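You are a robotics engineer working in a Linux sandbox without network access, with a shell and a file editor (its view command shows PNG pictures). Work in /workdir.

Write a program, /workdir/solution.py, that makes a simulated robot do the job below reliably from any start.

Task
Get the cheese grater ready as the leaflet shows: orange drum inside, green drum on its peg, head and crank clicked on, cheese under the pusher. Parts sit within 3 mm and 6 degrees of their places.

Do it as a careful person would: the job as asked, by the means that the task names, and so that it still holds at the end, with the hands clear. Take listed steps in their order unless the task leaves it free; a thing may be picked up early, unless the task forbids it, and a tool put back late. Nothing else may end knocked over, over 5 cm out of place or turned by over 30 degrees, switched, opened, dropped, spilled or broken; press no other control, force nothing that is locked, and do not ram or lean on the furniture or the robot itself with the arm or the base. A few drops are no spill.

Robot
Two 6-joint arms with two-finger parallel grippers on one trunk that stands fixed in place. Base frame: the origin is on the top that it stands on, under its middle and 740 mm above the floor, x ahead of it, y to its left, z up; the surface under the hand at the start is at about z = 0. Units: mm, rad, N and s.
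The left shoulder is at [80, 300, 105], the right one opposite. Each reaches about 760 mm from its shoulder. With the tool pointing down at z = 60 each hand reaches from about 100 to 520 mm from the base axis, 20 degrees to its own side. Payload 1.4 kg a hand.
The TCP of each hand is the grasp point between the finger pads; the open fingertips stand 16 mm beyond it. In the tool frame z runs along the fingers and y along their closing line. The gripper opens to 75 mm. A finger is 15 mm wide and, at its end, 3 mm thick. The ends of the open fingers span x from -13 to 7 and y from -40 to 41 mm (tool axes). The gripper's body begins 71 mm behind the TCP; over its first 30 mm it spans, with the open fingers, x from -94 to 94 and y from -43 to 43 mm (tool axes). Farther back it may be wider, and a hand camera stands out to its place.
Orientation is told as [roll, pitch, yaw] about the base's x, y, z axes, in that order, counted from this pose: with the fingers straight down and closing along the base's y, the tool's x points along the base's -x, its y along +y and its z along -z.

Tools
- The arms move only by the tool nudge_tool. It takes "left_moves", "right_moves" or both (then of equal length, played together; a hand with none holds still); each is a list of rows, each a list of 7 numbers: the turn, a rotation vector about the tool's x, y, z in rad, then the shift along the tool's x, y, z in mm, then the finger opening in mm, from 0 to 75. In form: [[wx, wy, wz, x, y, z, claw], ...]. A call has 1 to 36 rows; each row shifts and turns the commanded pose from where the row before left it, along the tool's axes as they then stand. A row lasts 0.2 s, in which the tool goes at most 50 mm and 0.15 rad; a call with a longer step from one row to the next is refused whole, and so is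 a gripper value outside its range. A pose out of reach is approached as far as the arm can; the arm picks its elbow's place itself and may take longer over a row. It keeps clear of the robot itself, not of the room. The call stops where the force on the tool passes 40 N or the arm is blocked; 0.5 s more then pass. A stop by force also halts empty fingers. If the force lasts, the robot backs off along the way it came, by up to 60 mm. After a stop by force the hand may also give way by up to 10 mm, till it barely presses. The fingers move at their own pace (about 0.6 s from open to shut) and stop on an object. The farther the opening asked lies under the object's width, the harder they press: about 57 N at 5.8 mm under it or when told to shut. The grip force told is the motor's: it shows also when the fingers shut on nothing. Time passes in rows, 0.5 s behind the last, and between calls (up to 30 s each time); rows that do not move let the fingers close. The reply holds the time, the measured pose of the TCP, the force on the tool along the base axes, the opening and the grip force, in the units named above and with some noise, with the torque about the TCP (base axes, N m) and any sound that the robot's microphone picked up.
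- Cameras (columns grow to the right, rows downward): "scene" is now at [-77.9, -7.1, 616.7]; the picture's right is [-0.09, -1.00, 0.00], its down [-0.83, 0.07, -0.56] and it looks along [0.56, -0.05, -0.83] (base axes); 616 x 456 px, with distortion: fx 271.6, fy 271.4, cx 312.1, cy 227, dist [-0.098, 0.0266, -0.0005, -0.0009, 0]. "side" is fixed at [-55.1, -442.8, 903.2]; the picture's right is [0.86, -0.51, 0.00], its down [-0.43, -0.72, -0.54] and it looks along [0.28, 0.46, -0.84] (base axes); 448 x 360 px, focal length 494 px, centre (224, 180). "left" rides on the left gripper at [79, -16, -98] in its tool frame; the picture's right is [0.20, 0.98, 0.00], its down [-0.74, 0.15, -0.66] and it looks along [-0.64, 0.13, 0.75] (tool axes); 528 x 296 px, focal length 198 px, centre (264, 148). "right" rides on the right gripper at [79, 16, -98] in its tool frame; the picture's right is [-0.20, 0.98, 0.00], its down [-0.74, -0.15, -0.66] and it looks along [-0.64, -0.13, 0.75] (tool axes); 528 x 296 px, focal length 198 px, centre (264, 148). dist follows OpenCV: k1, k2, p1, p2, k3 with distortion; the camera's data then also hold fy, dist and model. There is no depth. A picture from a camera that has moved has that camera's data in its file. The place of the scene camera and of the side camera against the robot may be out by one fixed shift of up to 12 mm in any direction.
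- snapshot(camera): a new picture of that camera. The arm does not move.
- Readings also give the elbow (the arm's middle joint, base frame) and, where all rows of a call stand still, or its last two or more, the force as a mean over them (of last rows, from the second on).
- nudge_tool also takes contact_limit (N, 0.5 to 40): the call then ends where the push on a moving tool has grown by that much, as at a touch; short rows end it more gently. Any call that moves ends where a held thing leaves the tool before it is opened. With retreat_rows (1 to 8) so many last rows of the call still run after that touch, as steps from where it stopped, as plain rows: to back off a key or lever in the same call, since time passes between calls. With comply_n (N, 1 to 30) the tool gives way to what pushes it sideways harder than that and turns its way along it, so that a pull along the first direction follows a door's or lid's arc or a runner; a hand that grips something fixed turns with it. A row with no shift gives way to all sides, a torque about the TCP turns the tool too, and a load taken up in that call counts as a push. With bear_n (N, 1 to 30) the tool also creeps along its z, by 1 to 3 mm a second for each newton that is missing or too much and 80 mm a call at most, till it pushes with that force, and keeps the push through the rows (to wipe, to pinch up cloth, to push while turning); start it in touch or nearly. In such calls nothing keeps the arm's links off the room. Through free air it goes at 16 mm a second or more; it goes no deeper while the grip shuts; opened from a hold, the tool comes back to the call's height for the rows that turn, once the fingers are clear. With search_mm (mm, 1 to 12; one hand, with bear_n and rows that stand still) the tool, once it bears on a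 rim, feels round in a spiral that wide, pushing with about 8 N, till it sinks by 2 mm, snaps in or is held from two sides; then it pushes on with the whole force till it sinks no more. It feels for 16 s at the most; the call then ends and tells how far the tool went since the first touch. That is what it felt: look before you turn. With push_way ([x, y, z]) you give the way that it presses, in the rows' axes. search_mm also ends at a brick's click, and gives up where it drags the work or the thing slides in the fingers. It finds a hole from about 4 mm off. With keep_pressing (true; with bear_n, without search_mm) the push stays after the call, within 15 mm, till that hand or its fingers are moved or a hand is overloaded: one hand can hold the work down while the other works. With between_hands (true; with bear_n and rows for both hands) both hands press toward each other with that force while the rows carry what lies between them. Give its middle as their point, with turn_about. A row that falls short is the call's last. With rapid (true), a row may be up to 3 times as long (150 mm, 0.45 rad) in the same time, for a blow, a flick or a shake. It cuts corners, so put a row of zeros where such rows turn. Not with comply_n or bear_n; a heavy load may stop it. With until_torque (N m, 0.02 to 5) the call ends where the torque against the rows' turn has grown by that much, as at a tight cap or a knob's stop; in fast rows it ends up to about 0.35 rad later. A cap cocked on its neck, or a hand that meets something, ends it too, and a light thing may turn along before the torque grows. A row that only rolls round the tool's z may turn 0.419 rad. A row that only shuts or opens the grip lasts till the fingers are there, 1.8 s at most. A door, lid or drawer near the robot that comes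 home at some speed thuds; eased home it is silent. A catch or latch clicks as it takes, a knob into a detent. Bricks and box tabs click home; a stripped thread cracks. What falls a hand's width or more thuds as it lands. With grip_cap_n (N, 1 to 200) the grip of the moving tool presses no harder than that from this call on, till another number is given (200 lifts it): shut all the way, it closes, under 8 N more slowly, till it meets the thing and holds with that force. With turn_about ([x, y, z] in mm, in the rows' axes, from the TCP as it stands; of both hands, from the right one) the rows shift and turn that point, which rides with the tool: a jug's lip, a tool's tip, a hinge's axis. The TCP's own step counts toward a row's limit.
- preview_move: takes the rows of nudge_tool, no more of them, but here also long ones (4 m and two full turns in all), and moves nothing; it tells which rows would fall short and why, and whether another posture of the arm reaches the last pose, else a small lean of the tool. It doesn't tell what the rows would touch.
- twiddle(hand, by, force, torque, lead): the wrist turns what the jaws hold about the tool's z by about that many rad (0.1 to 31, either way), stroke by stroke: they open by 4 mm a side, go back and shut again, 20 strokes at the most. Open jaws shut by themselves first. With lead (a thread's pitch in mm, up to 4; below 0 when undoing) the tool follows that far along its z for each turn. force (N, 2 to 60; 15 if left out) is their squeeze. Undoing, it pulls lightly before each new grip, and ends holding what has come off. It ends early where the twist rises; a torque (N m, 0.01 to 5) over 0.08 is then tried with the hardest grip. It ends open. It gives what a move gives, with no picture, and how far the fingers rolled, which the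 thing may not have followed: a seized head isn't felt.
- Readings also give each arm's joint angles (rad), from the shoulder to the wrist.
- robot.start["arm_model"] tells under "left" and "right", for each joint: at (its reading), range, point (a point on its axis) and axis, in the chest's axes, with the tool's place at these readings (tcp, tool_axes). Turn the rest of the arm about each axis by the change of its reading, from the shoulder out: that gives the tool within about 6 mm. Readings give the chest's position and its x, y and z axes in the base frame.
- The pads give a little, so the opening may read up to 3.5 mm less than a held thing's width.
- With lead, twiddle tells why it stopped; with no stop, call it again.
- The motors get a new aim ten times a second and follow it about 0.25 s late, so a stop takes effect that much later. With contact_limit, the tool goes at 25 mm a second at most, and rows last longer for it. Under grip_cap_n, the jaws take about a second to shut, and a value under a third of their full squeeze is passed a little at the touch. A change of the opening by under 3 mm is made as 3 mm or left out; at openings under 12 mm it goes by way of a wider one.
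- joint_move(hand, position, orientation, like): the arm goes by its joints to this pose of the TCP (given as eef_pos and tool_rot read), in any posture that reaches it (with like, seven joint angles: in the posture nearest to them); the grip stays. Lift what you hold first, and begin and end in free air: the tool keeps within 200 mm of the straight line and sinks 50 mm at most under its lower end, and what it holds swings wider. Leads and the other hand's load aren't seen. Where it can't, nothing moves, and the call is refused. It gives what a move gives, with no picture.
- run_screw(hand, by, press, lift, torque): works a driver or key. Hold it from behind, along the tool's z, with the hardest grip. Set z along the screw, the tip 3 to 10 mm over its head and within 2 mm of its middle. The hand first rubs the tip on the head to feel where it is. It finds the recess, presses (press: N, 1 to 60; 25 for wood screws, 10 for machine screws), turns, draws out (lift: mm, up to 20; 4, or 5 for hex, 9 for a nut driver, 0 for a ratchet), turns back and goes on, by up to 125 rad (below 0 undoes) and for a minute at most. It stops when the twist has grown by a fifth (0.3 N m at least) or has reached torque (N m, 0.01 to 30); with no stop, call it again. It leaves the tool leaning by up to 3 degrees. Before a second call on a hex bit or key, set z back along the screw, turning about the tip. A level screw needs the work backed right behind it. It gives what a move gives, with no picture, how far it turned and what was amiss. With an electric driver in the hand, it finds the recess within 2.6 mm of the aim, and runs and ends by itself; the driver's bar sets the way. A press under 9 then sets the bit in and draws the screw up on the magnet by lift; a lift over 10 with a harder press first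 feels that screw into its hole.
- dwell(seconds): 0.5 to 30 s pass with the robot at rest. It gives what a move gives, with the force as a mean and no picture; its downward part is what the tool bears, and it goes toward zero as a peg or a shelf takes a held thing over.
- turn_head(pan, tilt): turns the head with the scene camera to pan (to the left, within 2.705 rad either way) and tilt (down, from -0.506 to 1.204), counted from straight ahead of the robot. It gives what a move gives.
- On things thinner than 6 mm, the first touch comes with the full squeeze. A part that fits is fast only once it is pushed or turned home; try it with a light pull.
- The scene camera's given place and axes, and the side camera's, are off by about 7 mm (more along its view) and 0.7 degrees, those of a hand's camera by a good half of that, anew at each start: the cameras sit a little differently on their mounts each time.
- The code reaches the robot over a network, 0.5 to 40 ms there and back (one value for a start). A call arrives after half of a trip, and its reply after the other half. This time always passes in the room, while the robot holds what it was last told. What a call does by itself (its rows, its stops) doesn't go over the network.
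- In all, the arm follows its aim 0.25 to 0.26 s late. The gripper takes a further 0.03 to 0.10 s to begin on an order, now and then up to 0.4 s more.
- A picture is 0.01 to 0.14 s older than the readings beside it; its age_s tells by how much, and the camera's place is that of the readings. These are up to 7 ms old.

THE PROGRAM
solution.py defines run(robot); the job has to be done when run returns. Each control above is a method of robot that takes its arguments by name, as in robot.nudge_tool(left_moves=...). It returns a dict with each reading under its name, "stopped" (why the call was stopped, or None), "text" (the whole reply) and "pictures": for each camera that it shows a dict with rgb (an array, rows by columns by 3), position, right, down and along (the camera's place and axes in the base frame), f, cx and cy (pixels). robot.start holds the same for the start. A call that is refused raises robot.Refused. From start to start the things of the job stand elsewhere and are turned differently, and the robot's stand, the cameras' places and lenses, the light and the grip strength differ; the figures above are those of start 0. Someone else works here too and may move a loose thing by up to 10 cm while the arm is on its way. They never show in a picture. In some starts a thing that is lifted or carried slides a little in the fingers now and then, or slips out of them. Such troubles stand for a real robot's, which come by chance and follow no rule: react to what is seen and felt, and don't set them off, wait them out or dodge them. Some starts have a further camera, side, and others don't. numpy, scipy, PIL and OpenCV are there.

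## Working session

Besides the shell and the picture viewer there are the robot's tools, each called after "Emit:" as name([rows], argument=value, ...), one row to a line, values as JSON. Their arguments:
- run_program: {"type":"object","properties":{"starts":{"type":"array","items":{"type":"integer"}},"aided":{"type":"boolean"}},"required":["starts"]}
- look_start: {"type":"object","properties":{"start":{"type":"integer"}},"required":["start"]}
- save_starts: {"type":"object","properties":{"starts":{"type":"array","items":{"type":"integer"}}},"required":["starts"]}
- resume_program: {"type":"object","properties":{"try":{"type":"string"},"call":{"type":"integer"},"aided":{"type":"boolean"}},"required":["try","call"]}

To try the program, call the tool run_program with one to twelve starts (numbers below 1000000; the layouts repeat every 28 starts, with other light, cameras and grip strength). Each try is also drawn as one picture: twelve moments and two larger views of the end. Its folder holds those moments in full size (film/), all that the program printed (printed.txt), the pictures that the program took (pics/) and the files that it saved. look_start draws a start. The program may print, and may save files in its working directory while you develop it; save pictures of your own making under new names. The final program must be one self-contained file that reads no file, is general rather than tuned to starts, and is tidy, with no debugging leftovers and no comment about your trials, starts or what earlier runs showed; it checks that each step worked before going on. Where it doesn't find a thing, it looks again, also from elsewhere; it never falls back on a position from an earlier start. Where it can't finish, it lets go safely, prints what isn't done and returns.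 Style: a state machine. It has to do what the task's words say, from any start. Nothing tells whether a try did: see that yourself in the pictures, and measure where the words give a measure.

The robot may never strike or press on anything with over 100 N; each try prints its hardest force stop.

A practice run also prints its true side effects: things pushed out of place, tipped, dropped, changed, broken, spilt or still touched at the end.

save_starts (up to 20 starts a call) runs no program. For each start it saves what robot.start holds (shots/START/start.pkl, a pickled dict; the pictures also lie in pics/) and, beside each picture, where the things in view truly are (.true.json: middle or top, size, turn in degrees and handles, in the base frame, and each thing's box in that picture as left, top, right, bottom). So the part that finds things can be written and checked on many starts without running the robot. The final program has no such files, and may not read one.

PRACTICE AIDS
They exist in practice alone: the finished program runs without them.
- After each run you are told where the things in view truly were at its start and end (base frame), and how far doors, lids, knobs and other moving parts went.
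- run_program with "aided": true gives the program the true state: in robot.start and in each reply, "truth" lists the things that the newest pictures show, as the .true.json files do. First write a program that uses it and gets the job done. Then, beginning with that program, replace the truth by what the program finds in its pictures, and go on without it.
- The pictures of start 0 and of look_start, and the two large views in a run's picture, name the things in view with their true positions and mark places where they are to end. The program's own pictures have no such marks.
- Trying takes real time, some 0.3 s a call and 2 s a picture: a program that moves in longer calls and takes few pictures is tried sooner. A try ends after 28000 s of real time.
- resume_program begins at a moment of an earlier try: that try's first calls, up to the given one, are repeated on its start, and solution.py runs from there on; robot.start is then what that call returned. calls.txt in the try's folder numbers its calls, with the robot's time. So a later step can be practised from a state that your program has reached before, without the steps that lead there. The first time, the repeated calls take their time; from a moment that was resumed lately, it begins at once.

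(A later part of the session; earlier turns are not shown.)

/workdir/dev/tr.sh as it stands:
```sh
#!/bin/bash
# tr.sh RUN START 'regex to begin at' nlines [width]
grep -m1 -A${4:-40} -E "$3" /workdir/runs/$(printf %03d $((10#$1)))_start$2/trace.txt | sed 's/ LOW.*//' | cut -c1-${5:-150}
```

```bash
cd /workdir && cat dev/ends.sh; bash dev/ends.sh 28 | cut -c1-260; grep -E 'pusher|!!' runs/028_start30/trace.txt | sed 's/ LOW.*//' | cut -c1-175 | head -40
```

```text
#!/bin/bash
# ends.sh RUN : true end offsets, line-ups and pushes per start
for d in /workdir/runs/$(printf %03d $((10#$1)))_start*; do echo -n "${d##*start}: "; grep END $d/trace.txt | sed -E 's/  END (...)[a-z ]* aside.*ang ([0-9.]+) TRUE(\([^)]*\)).*/\1\3\2/' | cut -c1-30 | tr '\n' ' '; echo " lineups $(grep -c 'line up' $d/trace.txt)"; done
29: cup(-0.4 -1.0 0.0)0.3 gre(-0.8 0.2 0.5)0.1 hea(-0.2 0.1 0.1)1.7 ora(0.3 0.5 -1.7)0.4 cra(0.8 -0.6 -1.1)0.6 che(0.5 0.4 0.0)0.2 pus(1.6 -1.0 -0.2)2.7  lineups 7
30: cup(-0.4 -1.0 0.0)0.5 gre(0.2 1.2 0.5)0.1 hea(-0.2 0.1 0.1)0.5 ora(0.3 0.5 -1.7)0.6 cra(0.8 0.4 -1.1)0.9 che(1.5 0.4 0.0)0.7 pus(1.6 -1.0 -0.2)1.5  lineups 7
31: cup(-0.4 -1.0 0.0)0.4 gre(0.2 0.2 0.5)0.3 hea(-0.2 0.1 0.1)1.0 ora(0.3 0.5 -1.7)0.4 cra(-0.2 0.4 -2.1)1.9 che(0.5 -1.6 0.0)0.3 pus(1.6 -1.0 -0.2)1.4  lineups 7
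34: cup(0.6 -1.0 0.0)0.2 gre(0.2 1.2 0.5)0.1 hea(-0.2 -0.9 0.1)2.3 ora(0.3 1.5 -1.7)0.3 cra(1.6 0.7 -2.1)2.5 che(-1.6 -0.5 0.0)0.4 pus(-0.5 0.0 -0.2)2.3  lineups 7
37: cup(-0.3 -1.4 0.0)0.1 gre(-1.0 1.0 0.5)0.3 hea(0.2 -0.6 0.1)1.6 ora(0.3 0.5 -1.7)0.2 cra(0.8 0.4 -1.1)0.3 che(0.5 0.4 0.0)1.4 pus(1.6 0.0 -0.2)0.9  lineups 7
39: cup(0.6 1.0 0.0)0.3 gre(0.2 0.2 0.5)0.0 hea(-0.2 -0.9 0.1)0.7 ora(0.3 0.5 -1.7)0.4 cra(-0.4 0.7 -2.1)0.2 che(-0.6 1.5 0.0)0.1 pus(-1.5 0.0 -0.2)1.4  lineups 7
40: cup(0.6 -1.6 0.0)0.2 gre(-0.6 0.5 0.5)0.3 hea(0.4 -0.2 0.1)1.0 ora(0.3 0.5 -1.7)0.4 cra(-0.2 -0.6 -1.1)0.8 che(2.5 -1.6 0.0)1.0 pus(2.6 0.0 -0.2)1.0  lineups 7
42: cup(1.6 -0.0 0.0)0.4 gre(-0.8 0.2 0.5)0.1 hea(-0.2 -0.9 0.1)1.7 ora(0.3 1.5 -1.7)0.6 cra(0.6 0.7 -1.1)0.9 che(-0.6 2.5 0.0)0.4 pus(0.5 0.0 -0.2)1.8  lineups 7
43: cup(1.6 0.4 0.0)0.7 gre(0.4 0.5 0.5)0.1 hea(0.4 -0.2 0.1)1.7 ora(0.3 0.5 -0.7)0.5 cra(0.6 -0.3 -2.1)0.1 che(1.4 -1.5 0.0)0.3 pus(2.5 -3.0 -0.2)2.1  lineups 10
45: cup(1.4 0.7 0.0)0.3 gre(0.9 0.2 0.5)0.3 hea(0.3 -1.1 0.1)1.1 ora(0.0 0.5 -0.7)0.5 cra(5.0 0.2 -2.1)8.3 che(0.0 -2.4 0.0)0.3 pus(1.0 -2.8 -0.2)0.6  lineups 7
47: cup(-0.4 -1.0 0.0)0.3 gre(-0.8 0.2 0.5)0.2 hea(-0.2 0.1 0.1)0.2 ora(0.3 -0.5 -1.7)0.2 cra(0.8 -0.6 -2.1)0.9 che(0.5 0.4 0.0)0.2 pus(-1.4 0.0 -0.2)2.9  lineups 7
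48: cup(0.6 -0.0 0.0)0.3 gre(1.2 1.2 0.5)0.1 hea(-0.2 0.1 0.1)0.6 ora(0.4 -0.5 -1.7)0.3 cra(-0.0 0.1 -1.1)2.5 che(1.6 -1.6 0.0)0.1 pus(1.7 -0.0 -0.2)0.6  lineups 9
  found pusher  err(-2.1 2.0 1.6) dyaw 0.4 tilt 85.2/85
!!   [255] ROBOT None ['heard: snap']
!!   [298] ROBOT stopped in row 12 (left hand): the held thing left the tool; the commanded pose is now the measured one ['heard: thud', 'heard: thud']
!! fit: stopped in row 12 (left hand): the held thing left the tool; the commanded pose is now the measured one
  [328] pusher 0.78/169 err(-2.0 2.1 1.5) dyaw -0.1 tilt 85.5/85
!!   [337] ROBOT stopped in row 8 (left hand): the held thing left the tool; the commanded pose is now the measured one []
!! take: stopped in row 8 (left hand): the held thing left the tool; the commanded pose is now the measured one
  [368] pusher 0.79/217 err(-2.0 2.2 1.4) dyaw 0.1 tilt 85.1/85
!!   [511] ROBOT None ['heard: snap']
TAKE [562] t=974 cpu=128 pusher right seated=False cost 9.1 w52 at(0.0 -4.0 58.0) z(-0.1 -0.0 -1.0)->(-0.1 0.0 -1.0) (164.3 51.8 20.1)->(347.8 -316.0 30.7)
  [565] pusher 0.82/102 err(-2.2 2.1 1.8) dyaw 0.2 tilt 85.3/85
  [567] pusher 0.94/137 err(-2.2 2.1 1.8) dyaw 0.3 tilt 85.1/85
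  [570] pusher 0.53/124 err(-0.5 2.2 24.3) dyaw -0.4 tilt 69.6/31
  [573] pusher 0.49/122 err(-4.2 4.6 23.2) dyaw -0.5 tilt 84.5/46
  [575] pusher 0.52/123 err(-4.1 4.0 22.6) dyaw 0.0 tilt 85.8/48
  [582] pusher 0.25/109 err(-24.6 16.1 6.7) dyaw -3.0 tilt 91.2/85
  [586] pusher 0.45/150 err(-10.4 8.1 4.9) dyaw 0.3 tilt 90.0/85
TAKE [586] t=1018 cpu=134 pusher right seated=False cost 3.8 w52 at(0.0 -2.6 61.1) z(0.7 -0.3 -0.6)->(0.6 0.3 -0.8) (384.3 -327.3 37.9)->(320.0 -570.0 -0.3)
  [588] pusher 0.72/53 err(-11.5 7.3 1.0) dyaw 75.4 tilt 88.2/85
!! take: the pusher has moved
  [619] pusher 0.51/283 err(-3.2 2.1 1.0) dyaw 80.6 tilt 86.9/85
TAKE [619] t=1094 cpu=140 pusher right seated=False cost 4.0 w46 at(2.6 0.0 61.1) z(0.7 -0.3 -0.7)->(0.4 0.6 -0.7) (391.7 -332.9 32.2)->(306.0 -197.3 33.4)
  [621] pusher 0.83/69 err(-0.1 0.5 1.8) dyaw -2.8 tilt 86.0/85
!! take: the pusher has moved
  [652] pusher 0.68/329 err(-1.4 2.8 1.9) dyaw -0.5 tilt 85.8/85
TAKE [652] t=1170 cpu=146 pusher right seated=False cost 4.0 w52 at(0.0 -3.5 60.0) z(0.4 -0.2 -0.9)->(-0.0 -0.9 -0.5) (393.1 -333.0 32.6)->(380.0 -435.0 11.7)
  [654] pusher 0.85/93 err(-1.3 2.9 1.8) dyaw -0.6 tilt 85.5/85
  [656] pusher 0.76/118 err(-1.4 2.8 1.8) dyaw -0.6 tilt 85.4/85
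  [659] pusher 0.61/95 err(-2.7 3.4 2.2) dyaw 0.6 tilt 85.6/86
  [661] pusher 0.90/64 err(0.2 2.3 0.4) dyaw 0.2 tilt 2.1/0
  [663] pusher 0.80/95 err(0.1 1.8 -0.0) dyaw 0.7 tilt 0.8/2
  [670] pusher 0.83/94 err(0.1 1.1 0.2) dyaw 0.6 tilt 4.4/0
TAKE [670] t=1200 cpu=148 pusher right seated=True cost 0.4 w46 at(-3.1 0.0 60.6) z(0.8 0.1 -0.6)->(0.2 0.7 -0.6) (380.2 -432.4 12.2)->(267.9 -26.8 218.2)
  [672] pusher 0.69/100 err(0.1 1.5 1.0) dyaw 0.6 tilt 3.1/0
  [674] pusher 0.55/144 err(0.0 1.5 1.1) dyaw 0.6 tilt 2.3/0
  [676] pusher 0.71/144 err(-0.6 2.0 1.5) dyaw 0.6 tilt 1.3/0
  [678] pusher 0.71/143 err(-0.7 2.0 1.4) dyaw 0.6 tilt 1.1/0
  [682] pusher 0.32/140 err(-3.3 2.4 13.7) dyaw -0.4 tilt 0.9/7
  [686] pusher 0.74/176 err(-1.3 1.8 1.9) dyaw 0.2 tilt 8.3/7
  [691] pusher 0.83/193 aside(4.2 6.1 0.0) out 48.2 ang 3.8 TRUE(2.6 4.0 46.8) err(-1.3 2.3 1.3) dyaw 0.4 tilt 3.9/3
```

```bash
cd /workdir && bash dev/tr.sh 28 37 'TAKE.*pusher' 75 200 | grep -vE '\] (stand|cup|green|orange|head|crank|cheese)'; grep -B8 -A3 'missed the cheese' runs/028_start40/trace.txt | sed 's/ LOW.*//' | cut -c1-175
```

```text
TAKE [429] t=749 cpu=94 pusher left seated=False cost 15.5 w64 at(-1.6 5.8 32.0) z(-0.3 -0.1 -1.0)->(0.1 0.3 -1.0) (154.5 246.4 19.5)->(332.9 255.0 30.7)
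  [432] pusher 0.84/85 err(-5.6 4.5 1.4) dyaw 0.7 tilt 84.9/85
  [434] pusher 0.87/123 err(-5.4 4.2 1.6) dyaw 0.6 tilt 84.7/85
  [436] pusher 0.90/123 err(-5.3 4.1 1.7) dyaw 0.6 tilt 84.7/85
  [437] claw left 0 -> 63.2 force 59.1
!!   [438] ROBOT None ["left hand out of reach, approached as far as the arm can: row 5 (row 5: the arm would meet the robot's body; short by 5.0 mm and 0.0 rad)"]
!! take: the left arm fell short
RECOVER [438] t=764 cpu=94
SET_ASIDE [440] t=767 cpu=94
!!   [441] ROBOT None ["left hand out of reach, approached as far as the arm can: row 2 (row 2: the arm would meet the robot's body; short by 6.0 mm and 0.035 rad)"]
  [442] pusher 0.95/114 err(-5.2 4.2 2.0) dyaw 0.2 tilt 85.9/87
!!   [443] ROBOT None ["left hand out of reach, approached as far as the arm can: row 1 (row 1: the arm would meet the robot's body; short by 6.0 mm and 0.017 rad)"]
!! set_aside: the left arm fell short
RECOVER [443] t=769 cpu=94
!!   [444] ROBOT None ["left hand out of reach, approached as far as the arm can: row 1 (row 1: the arm would meet the robot's body; short by 3.0 mm and 0.017 rad)"]
!!   [445] ROBOT None ["left hand out of reach, approached as far as the arm can: row 1 (row 1: the arm would meet the robot's body; short by 5.0 mm and 0.017 rad)"]
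!!   [446] ROBOT None ["left hand out of reach, approached as far as the arm can: row 1 (row 1: the arm would meet the robot's body; short by 4.0 mm and 0.017 rad)"]
  [447] claw left 68 -> 68.2 force 0.1
  [448] claw left 75 -> 75.0 force 0.0
!!   [449] ROBOT None ["left hand out of reach, approached as far as the arm can: row 1 (row 1: the arm would meet the robot's body; short by 10.0 mm and 0.035 rad)"]
!! recover: the left arm fell short
RECOVER [449] t=774 cpu=94
!!   [450] ROBOT None ["left hand out of reach, approached as far as the arm can: row 1 (row 1: the arm would meet the robot's body; short by 3.0 mm and 0.017 rad)"]
SURVEY [450] t=775 cpu=94
  [481] pusher 0.17/244 err(6.4 15.3 50.5) dyaw 9.2 tilt 86.1/85
CHOOSE [481] t=847 cpu=104
TAKE [481] t=847 cpu=105 pusher left seated=False cost 19.0 w64 at(-0.0 6.0 32.0) z(-0.0 0.1 -1.0)->(-0.0 0.1 -1.0) (153.1 228.0 20.3)->(365.0 222.9 30.7)
!!   [482] ROBOT None ["left hand out of reach, approached as far as the arm can: row 23 (row 23: the arm would meet the robot's body; short by 6.0 mm and 0.035 rad)"]
  [483] pusher 0.86/92 err(-4.8 5.2 1.7) dyaw 0.6 tilt 85.1/85
!!   [484] ROBOT None ["left hand out of reach, approached as far as the arm can: row 1 (row 1: the arm would meet the robot's body; short by 8.0 mm and 0.035 rad)"]
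  [485] pusher 0.86/92 err(-4.8 5.2 1.6) dyaw 0.6 tilt 84.9/85
!!   [486] ROBOT None ["left hand out of reach, approached as far as the arm can: row 1 (row 1: the arm would meet the robot's body; short by 8.0 mm and 0.035 rad)"]
  [487] pusher 0.86/92 err(-4.9 5.2 1.6) dyaw 0.6 tilt 84.8/85
!!   [488] ROBOT None ["left hand out of reach, approached as far as the arm can: row 1 (row 1: the arm would meet the robot's body; short by 8.0 mm and 0.035 rad)"]
  [489] pusher 0.87/92 err(-4.9 5.1 1.6) dyaw 0.6 tilt 84.7/85
!!   [490] ROBOT None ["left hand out of reach, approached as far as the arm can: row 1 (row 1: the arm would meet the robot's body; short by 7.0 mm and 0.035 rad)"]
!!   [491] ROBOT None ["left hand out of reach, approached as far as the arm can: row 1 (row 1: the arm would meet the robot's body; short by 4.0 mm and 0.0 rad)"]
!! take: the left arm fell short
RECOVER [491] t=863 cpu=105
!!   [493] ROBOT None ["left hand out of reach, approached as far as the arm can: row 1 (row 1: the arm would meet the robot's body; short by 3.0 mm and 0.017 rad)"]
  [494] claw left 68 -> 67.9 force 0.0
  [495] claw left 75 -> 75.0 force 0.0
SURVEY [496] t=869 cpu=105
  [527] pusher 0.81/219 err(-4.9 5.2 1.8) dyaw 0.5 tilt 85.3/85
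CHOOSE [527] t=939 cpu=111
TAKE [527] t=939 cpu=112 pusher left seated=False cost 20.7 w64 at(-3.0 5.2 32.0) z(-0.5 -0.1 -0.8)->(0.3 0.4 -0.9) (152.7 228.0 20.2)->(337.2 271.0 30.7)
  [529] pusher 0.90/97 err(-5.3 4.6 2.4) dyaw 0.3 tilt 85.4/85
  [531] pusher 0.90/94 err(-5.4 4.6 2.4) dyaw 0.3 tilt 85.5/85
  [533] pusher 0.92/131 err(-5.5 4.2 2.4) dyaw 0.2 tilt 85.3/85
  [534] claw left 0 -> 62.9 force 58.7
  [536] pusher 0.95/117 err(-5.5 3.5 1.4) dyaw 0.2 tilt 85.7/85
SET_ASIDE [536] t=955 cpu=112
  [539] pusher 0.88/121 err(-5.3 7.6 1.4) dyaw -0.3 tilt 86.3/86
  [541] pusher 0.92/120 err(-4.8 7.6 1.1) dyaw 0.4 tilt 85.9/85
RELEASE [542] t=968 cpu=113
  [544] claw left 68 -> 67.9 force 0.0
  [545] claw left 75 -> 75.0 force 0.1
  [548] pusher 0.94/91 err(-4.9 7.3 1.6) dyaw 0.2 tilt 86.0/85
CHOOSE [548] t=974 cpu=113
TAKE [548] t=974 cpu=113 pusher left seated=True cost 2.2 w52 at(0.0 4.0 58.0) z(0.1 -0.0 -1.0)->(1.0 -0.2 -0.0) (337.3 272.2 32.3)->(269.9 -56.3 218.1)
  [550] pusher 0.92/104 err(-4.6 6.9 2.2) dyaw 0.2 tilt 85.1/85
  [552] pusher 0.88/152 err(-4.7 6.7 1.8) dyaw 0.3 tilt 85.3/85
  [492] cheese 0.12/24 aside(2.7 0.4 -0.0) out 14.0 ang 1.0 TRUE(1.5 -1.6 0.0) err(-7.0 5.0 14.5) dyaw -1.5 tilt 1.6/1
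CHOOSE [492] t=818 cpu=110
TAKE [492] t=818 cpu=110 cheese left seated=True cost 1.5 w36 at(-8.7 0.0 36.0) z(0.8 -0.2 -0.5)->(0.8 -0.2 -0.5) (270.3 -53.6 196.5)->(267.5 -53.7 182.4)
  [495] cheese 0.00/0 aside(2.7 0.4 -0.0) out 14.0 ang 1.0 TRUE(1.5 -1.6 0.0) err(-7.0 4.9 14.4) dyaw -1.5 tilt 1.6/1
  [497] cheese 0.00/0 aside(2.7 0.3 -0.0) out 14.1 ang 1.1 TRUE(1.5 -1.6 0.0) err(-7.0 4.7 14.3) dyaw -1.4 tilt 1.6/1
  [499] cheese 0.00/0 aside(2.7 0.4 -0.0) out 14.0 ang 1.1 TRUE(1.5 -1.6 0.0) err(-7.0 4.8 14.5) dyaw -1.4 tilt 1.6/1
  [501] cheese 0.00/0 aside(2.8 0.4 -0.0) out 14.0 ang 1.1 TRUE(1.5 -1.6 0.0) err(-6.9 4.9 14.7) dyaw -1.4 tilt 1.5/1
  [502] claw left 0 -> 52.2 force 6.5
!! take: the fingers missed the cheese
RECOVER [502] t=831 cpu=111
  [505] claw left 40 -> 51.7 force 52.3
  [506] claw left 58 -> 57.6 force 0.0
```

```bash
cd /workdir && bash dev/tr.sh 28 45 'TAKE.*crank.*seated=True' 100 150 | grep -vE '\] (stand|head|cheese|pusher)' | sed -E 's/ err.*//' | tail -n +8 | head -60
```

```text
  [278] orange drum 0.81/185 aside(-0.1 0.0 -0.1) out -0.6 ang 0.5 TRUE(0.0 0.5 -1.7)
  [280] orange drum 0.80/256 aside(-0.2 -0.0 -0.0) out -0.6 ang 0.6 TRUE(0.0 0.5 -1.7)
  [281] claw left 0 -> 55.4 force 58.1
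  [285] crank 0.77/35 aside(4.1 0.0 1.5) out 40.0 ang 2.8 TRUE(10.0 -38.8 1.9)
    line up
  [288] crank 0.74/34 aside(-0.6 0.0 1.2) out 26.0 ang 1.0 TRUE(5.0 -23.8 0.9)
  [291] crank 0.77/34 aside(-0.1 -0.0 -0.8) out 24.8 ang 0.3 TRUE(5.0 -22.8 -1.1)
  [294] crank 0.74/34 aside(0.1 -0.0 -0.1) out 13.0 ang 0.5 TRUE(6.0 -10.8 -1.1)
  [297] crank 0.60/36 aside(0.8 0.0 -0.0) out 3.9 ang 0.6 TRUE(6.0 -1.8 -1.1)
  [301] crank 0.67/36 aside(0.5 0.0 0.0) out 3.1 ang 0.6 TRUE(5.0 -0.8 -1.1)
    push 2.5
      ft left [-2.5, 4.4, 1.4] [-0.11, 0.0, -0.24] want (-0.0 3.5 -0.0)
      ft right [-2.4, -9.0, 0.7] [-0.07, 0.01, 0.26] want (0.0 -2.5 -0.3)
      ft right [-3.7, -5.9, 0.9] [-0.15, -0.03, -0.01] want (0.0 -2.5 -0.3)
  [305] crank 0.67/36 aside(0.2 0.0 -0.0) out 2.1 ang 0.5 TRUE(5.0 0.2 -1.1)
    push 6.0
      ft left [-3.9, 8.8, 1.1] [-0.12, -0.04, -0.22] want (-0.0 7.0 -0.0)
      ft right [-0.7, -11.9, 0.3] [-0.08, 0.05, 0.1] want (0.0 -6.0 -0.3)
      ft right [-1.8, -9.2, 0.7] [-0.15, -0.01, -0.11] want (0.0 -6.0 -0.3)
  [309] crank 0.67/34 aside(0.3 0.0 0.0) out 0.9 ang 0.4 TRUE(5.0 1.2 -1.1)
    push 6.0
      ft right [-2.8, -14.0, 3.2] [-0.35, 0.07, 0.11] want (0.0 -6.0 -0.3)
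      ft right [-2.1, -9.2, -0.7] [-0.1, 0.01, 0.07] want (0.0 -6.0 -0.3)
  [313] crank 0.64/35 aside(0.0 -0.0 -0.1) out -0.1 ang 0.5 TRUE(5.0 2.2 -1.1)
    push 10.9
      ft left [-5.2, 17.3, 2.1] [0.12, 0.05, -0.04] want (-0.0 11.9 -0.0)
      ft right [-2.7, -13.7, 0.0] [-0.25, 0.01, -0.02] want (0.0 -10.9 -0.3)
      ft right [-1.9, -14.3, -0.7] [-0.11, -0.06, 0.19] want (0.0 -10.9 -0.3)
  [317] crank 0.60/35 aside(0.1 -0.0 -0.2) out -0.5 ang 0.6 TRUE(4.0 3.2 -1.1)
    push 17.8
!!   [318] ROBOT None ['heard: snap']
      ft left [-3.8, 21.6, 3.7] [0.1, 0.15, 0.04] want (-0.0 18.8 -0.1)
      ft right [-1.0, -19.1, -1.3] [-0.18, -0.1, -0.09] want (0.0 -17.8 -0.2)
  [320] crank 0.65/34 aside(0.2 0.0 0.3) out -1.6 ang 0.4 TRUE(4.0 4.2 -1.1)
RELEASE [321] t=526 cpu=72
  [323] claw right 30 -> 30.0 force 0.0
  [324] claw right 48 -> 47.9 force 0.0
  [328] orange drum 0.77/246 aside(-0.2 0.0 0.9) out -2.1 ang 0.6 TRUE(0.0 -0.5 -0.7)
  [330] claw left 62 -> 62.4 force 0.1
  [331] claw left 75 -> 75.0 force 0.1
  [334] crank 0.50/98 aside(0.6 -0.0 0.0) out 2.7 ang 1.0 TRUE(4.0 0.2 -2.1)
CHOOSE [334] t=540 cpu=73
TAKE [334] t=540 cpu=73 cheese right seated=True cost 3.3 w36 at(7.7 0.0 37.4) z(0.6 -0.2 -0.8)->(0.8 0.0 -0.7) (460.6 -300.3 30.5)->(288.8 -60.5 183.
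!! take: the cheese is not where it was
RECOVER [341] t=550 cpu=74
  [344] claw right 40 -> 39.9 force 0.0
  [345] claw right 58 -> 58.0 force 0.0
SURVEY [346] t=557 cpu=74
  [377] orange drum 0.86/362 aside(0.0 -0.0 0.1) out -0.8 ang 0.3 TRUE(0.0 0.5 -0.7)
  [377] cup 0.79/754 aside(0.2 0.3 -0.0) out 0.2 ang 0.3 TRUE(1.4 0.7 0.0)
  [377] crank 0.77/395 aside(0.3 0.0 -0.9) out 1.1 ang 8.0 TRUE(4.0 0.2 -2.1)
  [377] green drum 0.64/830 aside(0.4 0.1 -0.0) out 0.7 ang 0.3 TRUE(0.9 0.2 0.5)
CHOOSE [377] t=625 cpu=81
TAKE [377] t=625 cpu=81 cheese right seated=True cost 3.1 w36 at(-7.7 0.0 37.4) z(0.1 0.7 -0.6)->(0.8 0.0 -0.6) (437.6 -218.7 12.2)->(289.2 -60.8 182.
  [387] claw right 0 -> 35.6 force 6.3
FIT [389] t=644 cpu=82
    line up
```

```bash
cd /workdir && for s in 43 48; do grep -E 'TAKE|line up|!!' runs/028_start$s/trace.txt | cut -c1-60 | sed -E 's/ cpu=[0-9]+//; s/seated=//' | tr '\n' ';' | sed 's/  */ /g'; echo; done
```

```text
TAKE [33] t=77 green drum right False cost 0.1;TAKE [56] t=136 stand right False cost 0.6 w51;TAKE [80] t=170 cup left True cost 0.1 w4 at(4; line up;TAKE [112] t=211 green drum right True cost 0.; line up;TAKE [160] t=266 head right False cost 4.9 w51;TAKE [184] t=306 head right True cost 1.1 w45 ; line up; line up; line up;!! [307] ROBOT None ['heard: snap'];TAKE [316] t=530 green drum right True cost 1.; line up;TAKE [362] t=601 orange drum left False cost 8;TAKE [385] t=646 orange drum left False cost 5;TAKE [403] t=675 orange drum left True cost 1; line up;TAKE [466] t=748 crank right True cost 2.7 w2; line up;!! [541] ROBOT None ['heard: snap'];TAKE [557] t=874 cheese left True cost 2.0 w3;!! [569] ROBOT stopped in row 8 (left hand): the held thin;!! take: stopped in row 8 (left hand): the held thing left t;TAKE [605] t=982 cheese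 right True cost 2.2 w; line up;TAKE [647] t=1041 pusher left True cost 1.0 w; line up;!! The grater is ready.;
TAKE [33] t=79 stand right False cost 1.5 w51 ;TAKE [53] t=134 cup left True cost 0.0 w4 at(4; line up;TAKE [91] t=181 green drum right True cost 0.1; line up;TAKE [137] t=249 head right False cost 16.4 w4;TAKE [158] t=289 head left True cost 3.0 w51 a; line up; line up; line up;!! [245] ROBOT None ['heard: snap'];TAKE [254] t=423 orange drum left False cost 6;TAKE [275] t=463 orange drum left True cost 1.; line up;TAKE [331] t=519 crank right True cost 2.6 w26; line up;!! [380] ROBOT None ['heard: snap'];TAKE [396] t=624 cheese right True cost 2.1 w3; line up;TAKE [439] t=674 pusher left True cost 0.6 w52; line up;!! The grater is ready.;
```

```bash
cd /workdir; ls; wc -l p/*
```

```text
__pycache__
dev
p
pics
runs
shots
solution.py
src
start0
    20 p/00_head.py
   182 p/10_geometry.py
   366 p/20_shapes.py
   123 p/30_body.py
   103 p/40_pictures.py
   282 p/45_world.py
   158 p/50_finding.py
   149 p/60_space.py
   293 p/65_plans.py
   299 p/70_skills.py
   152 p/80_job.py
     2 p/90_run.py
  2129 total
```

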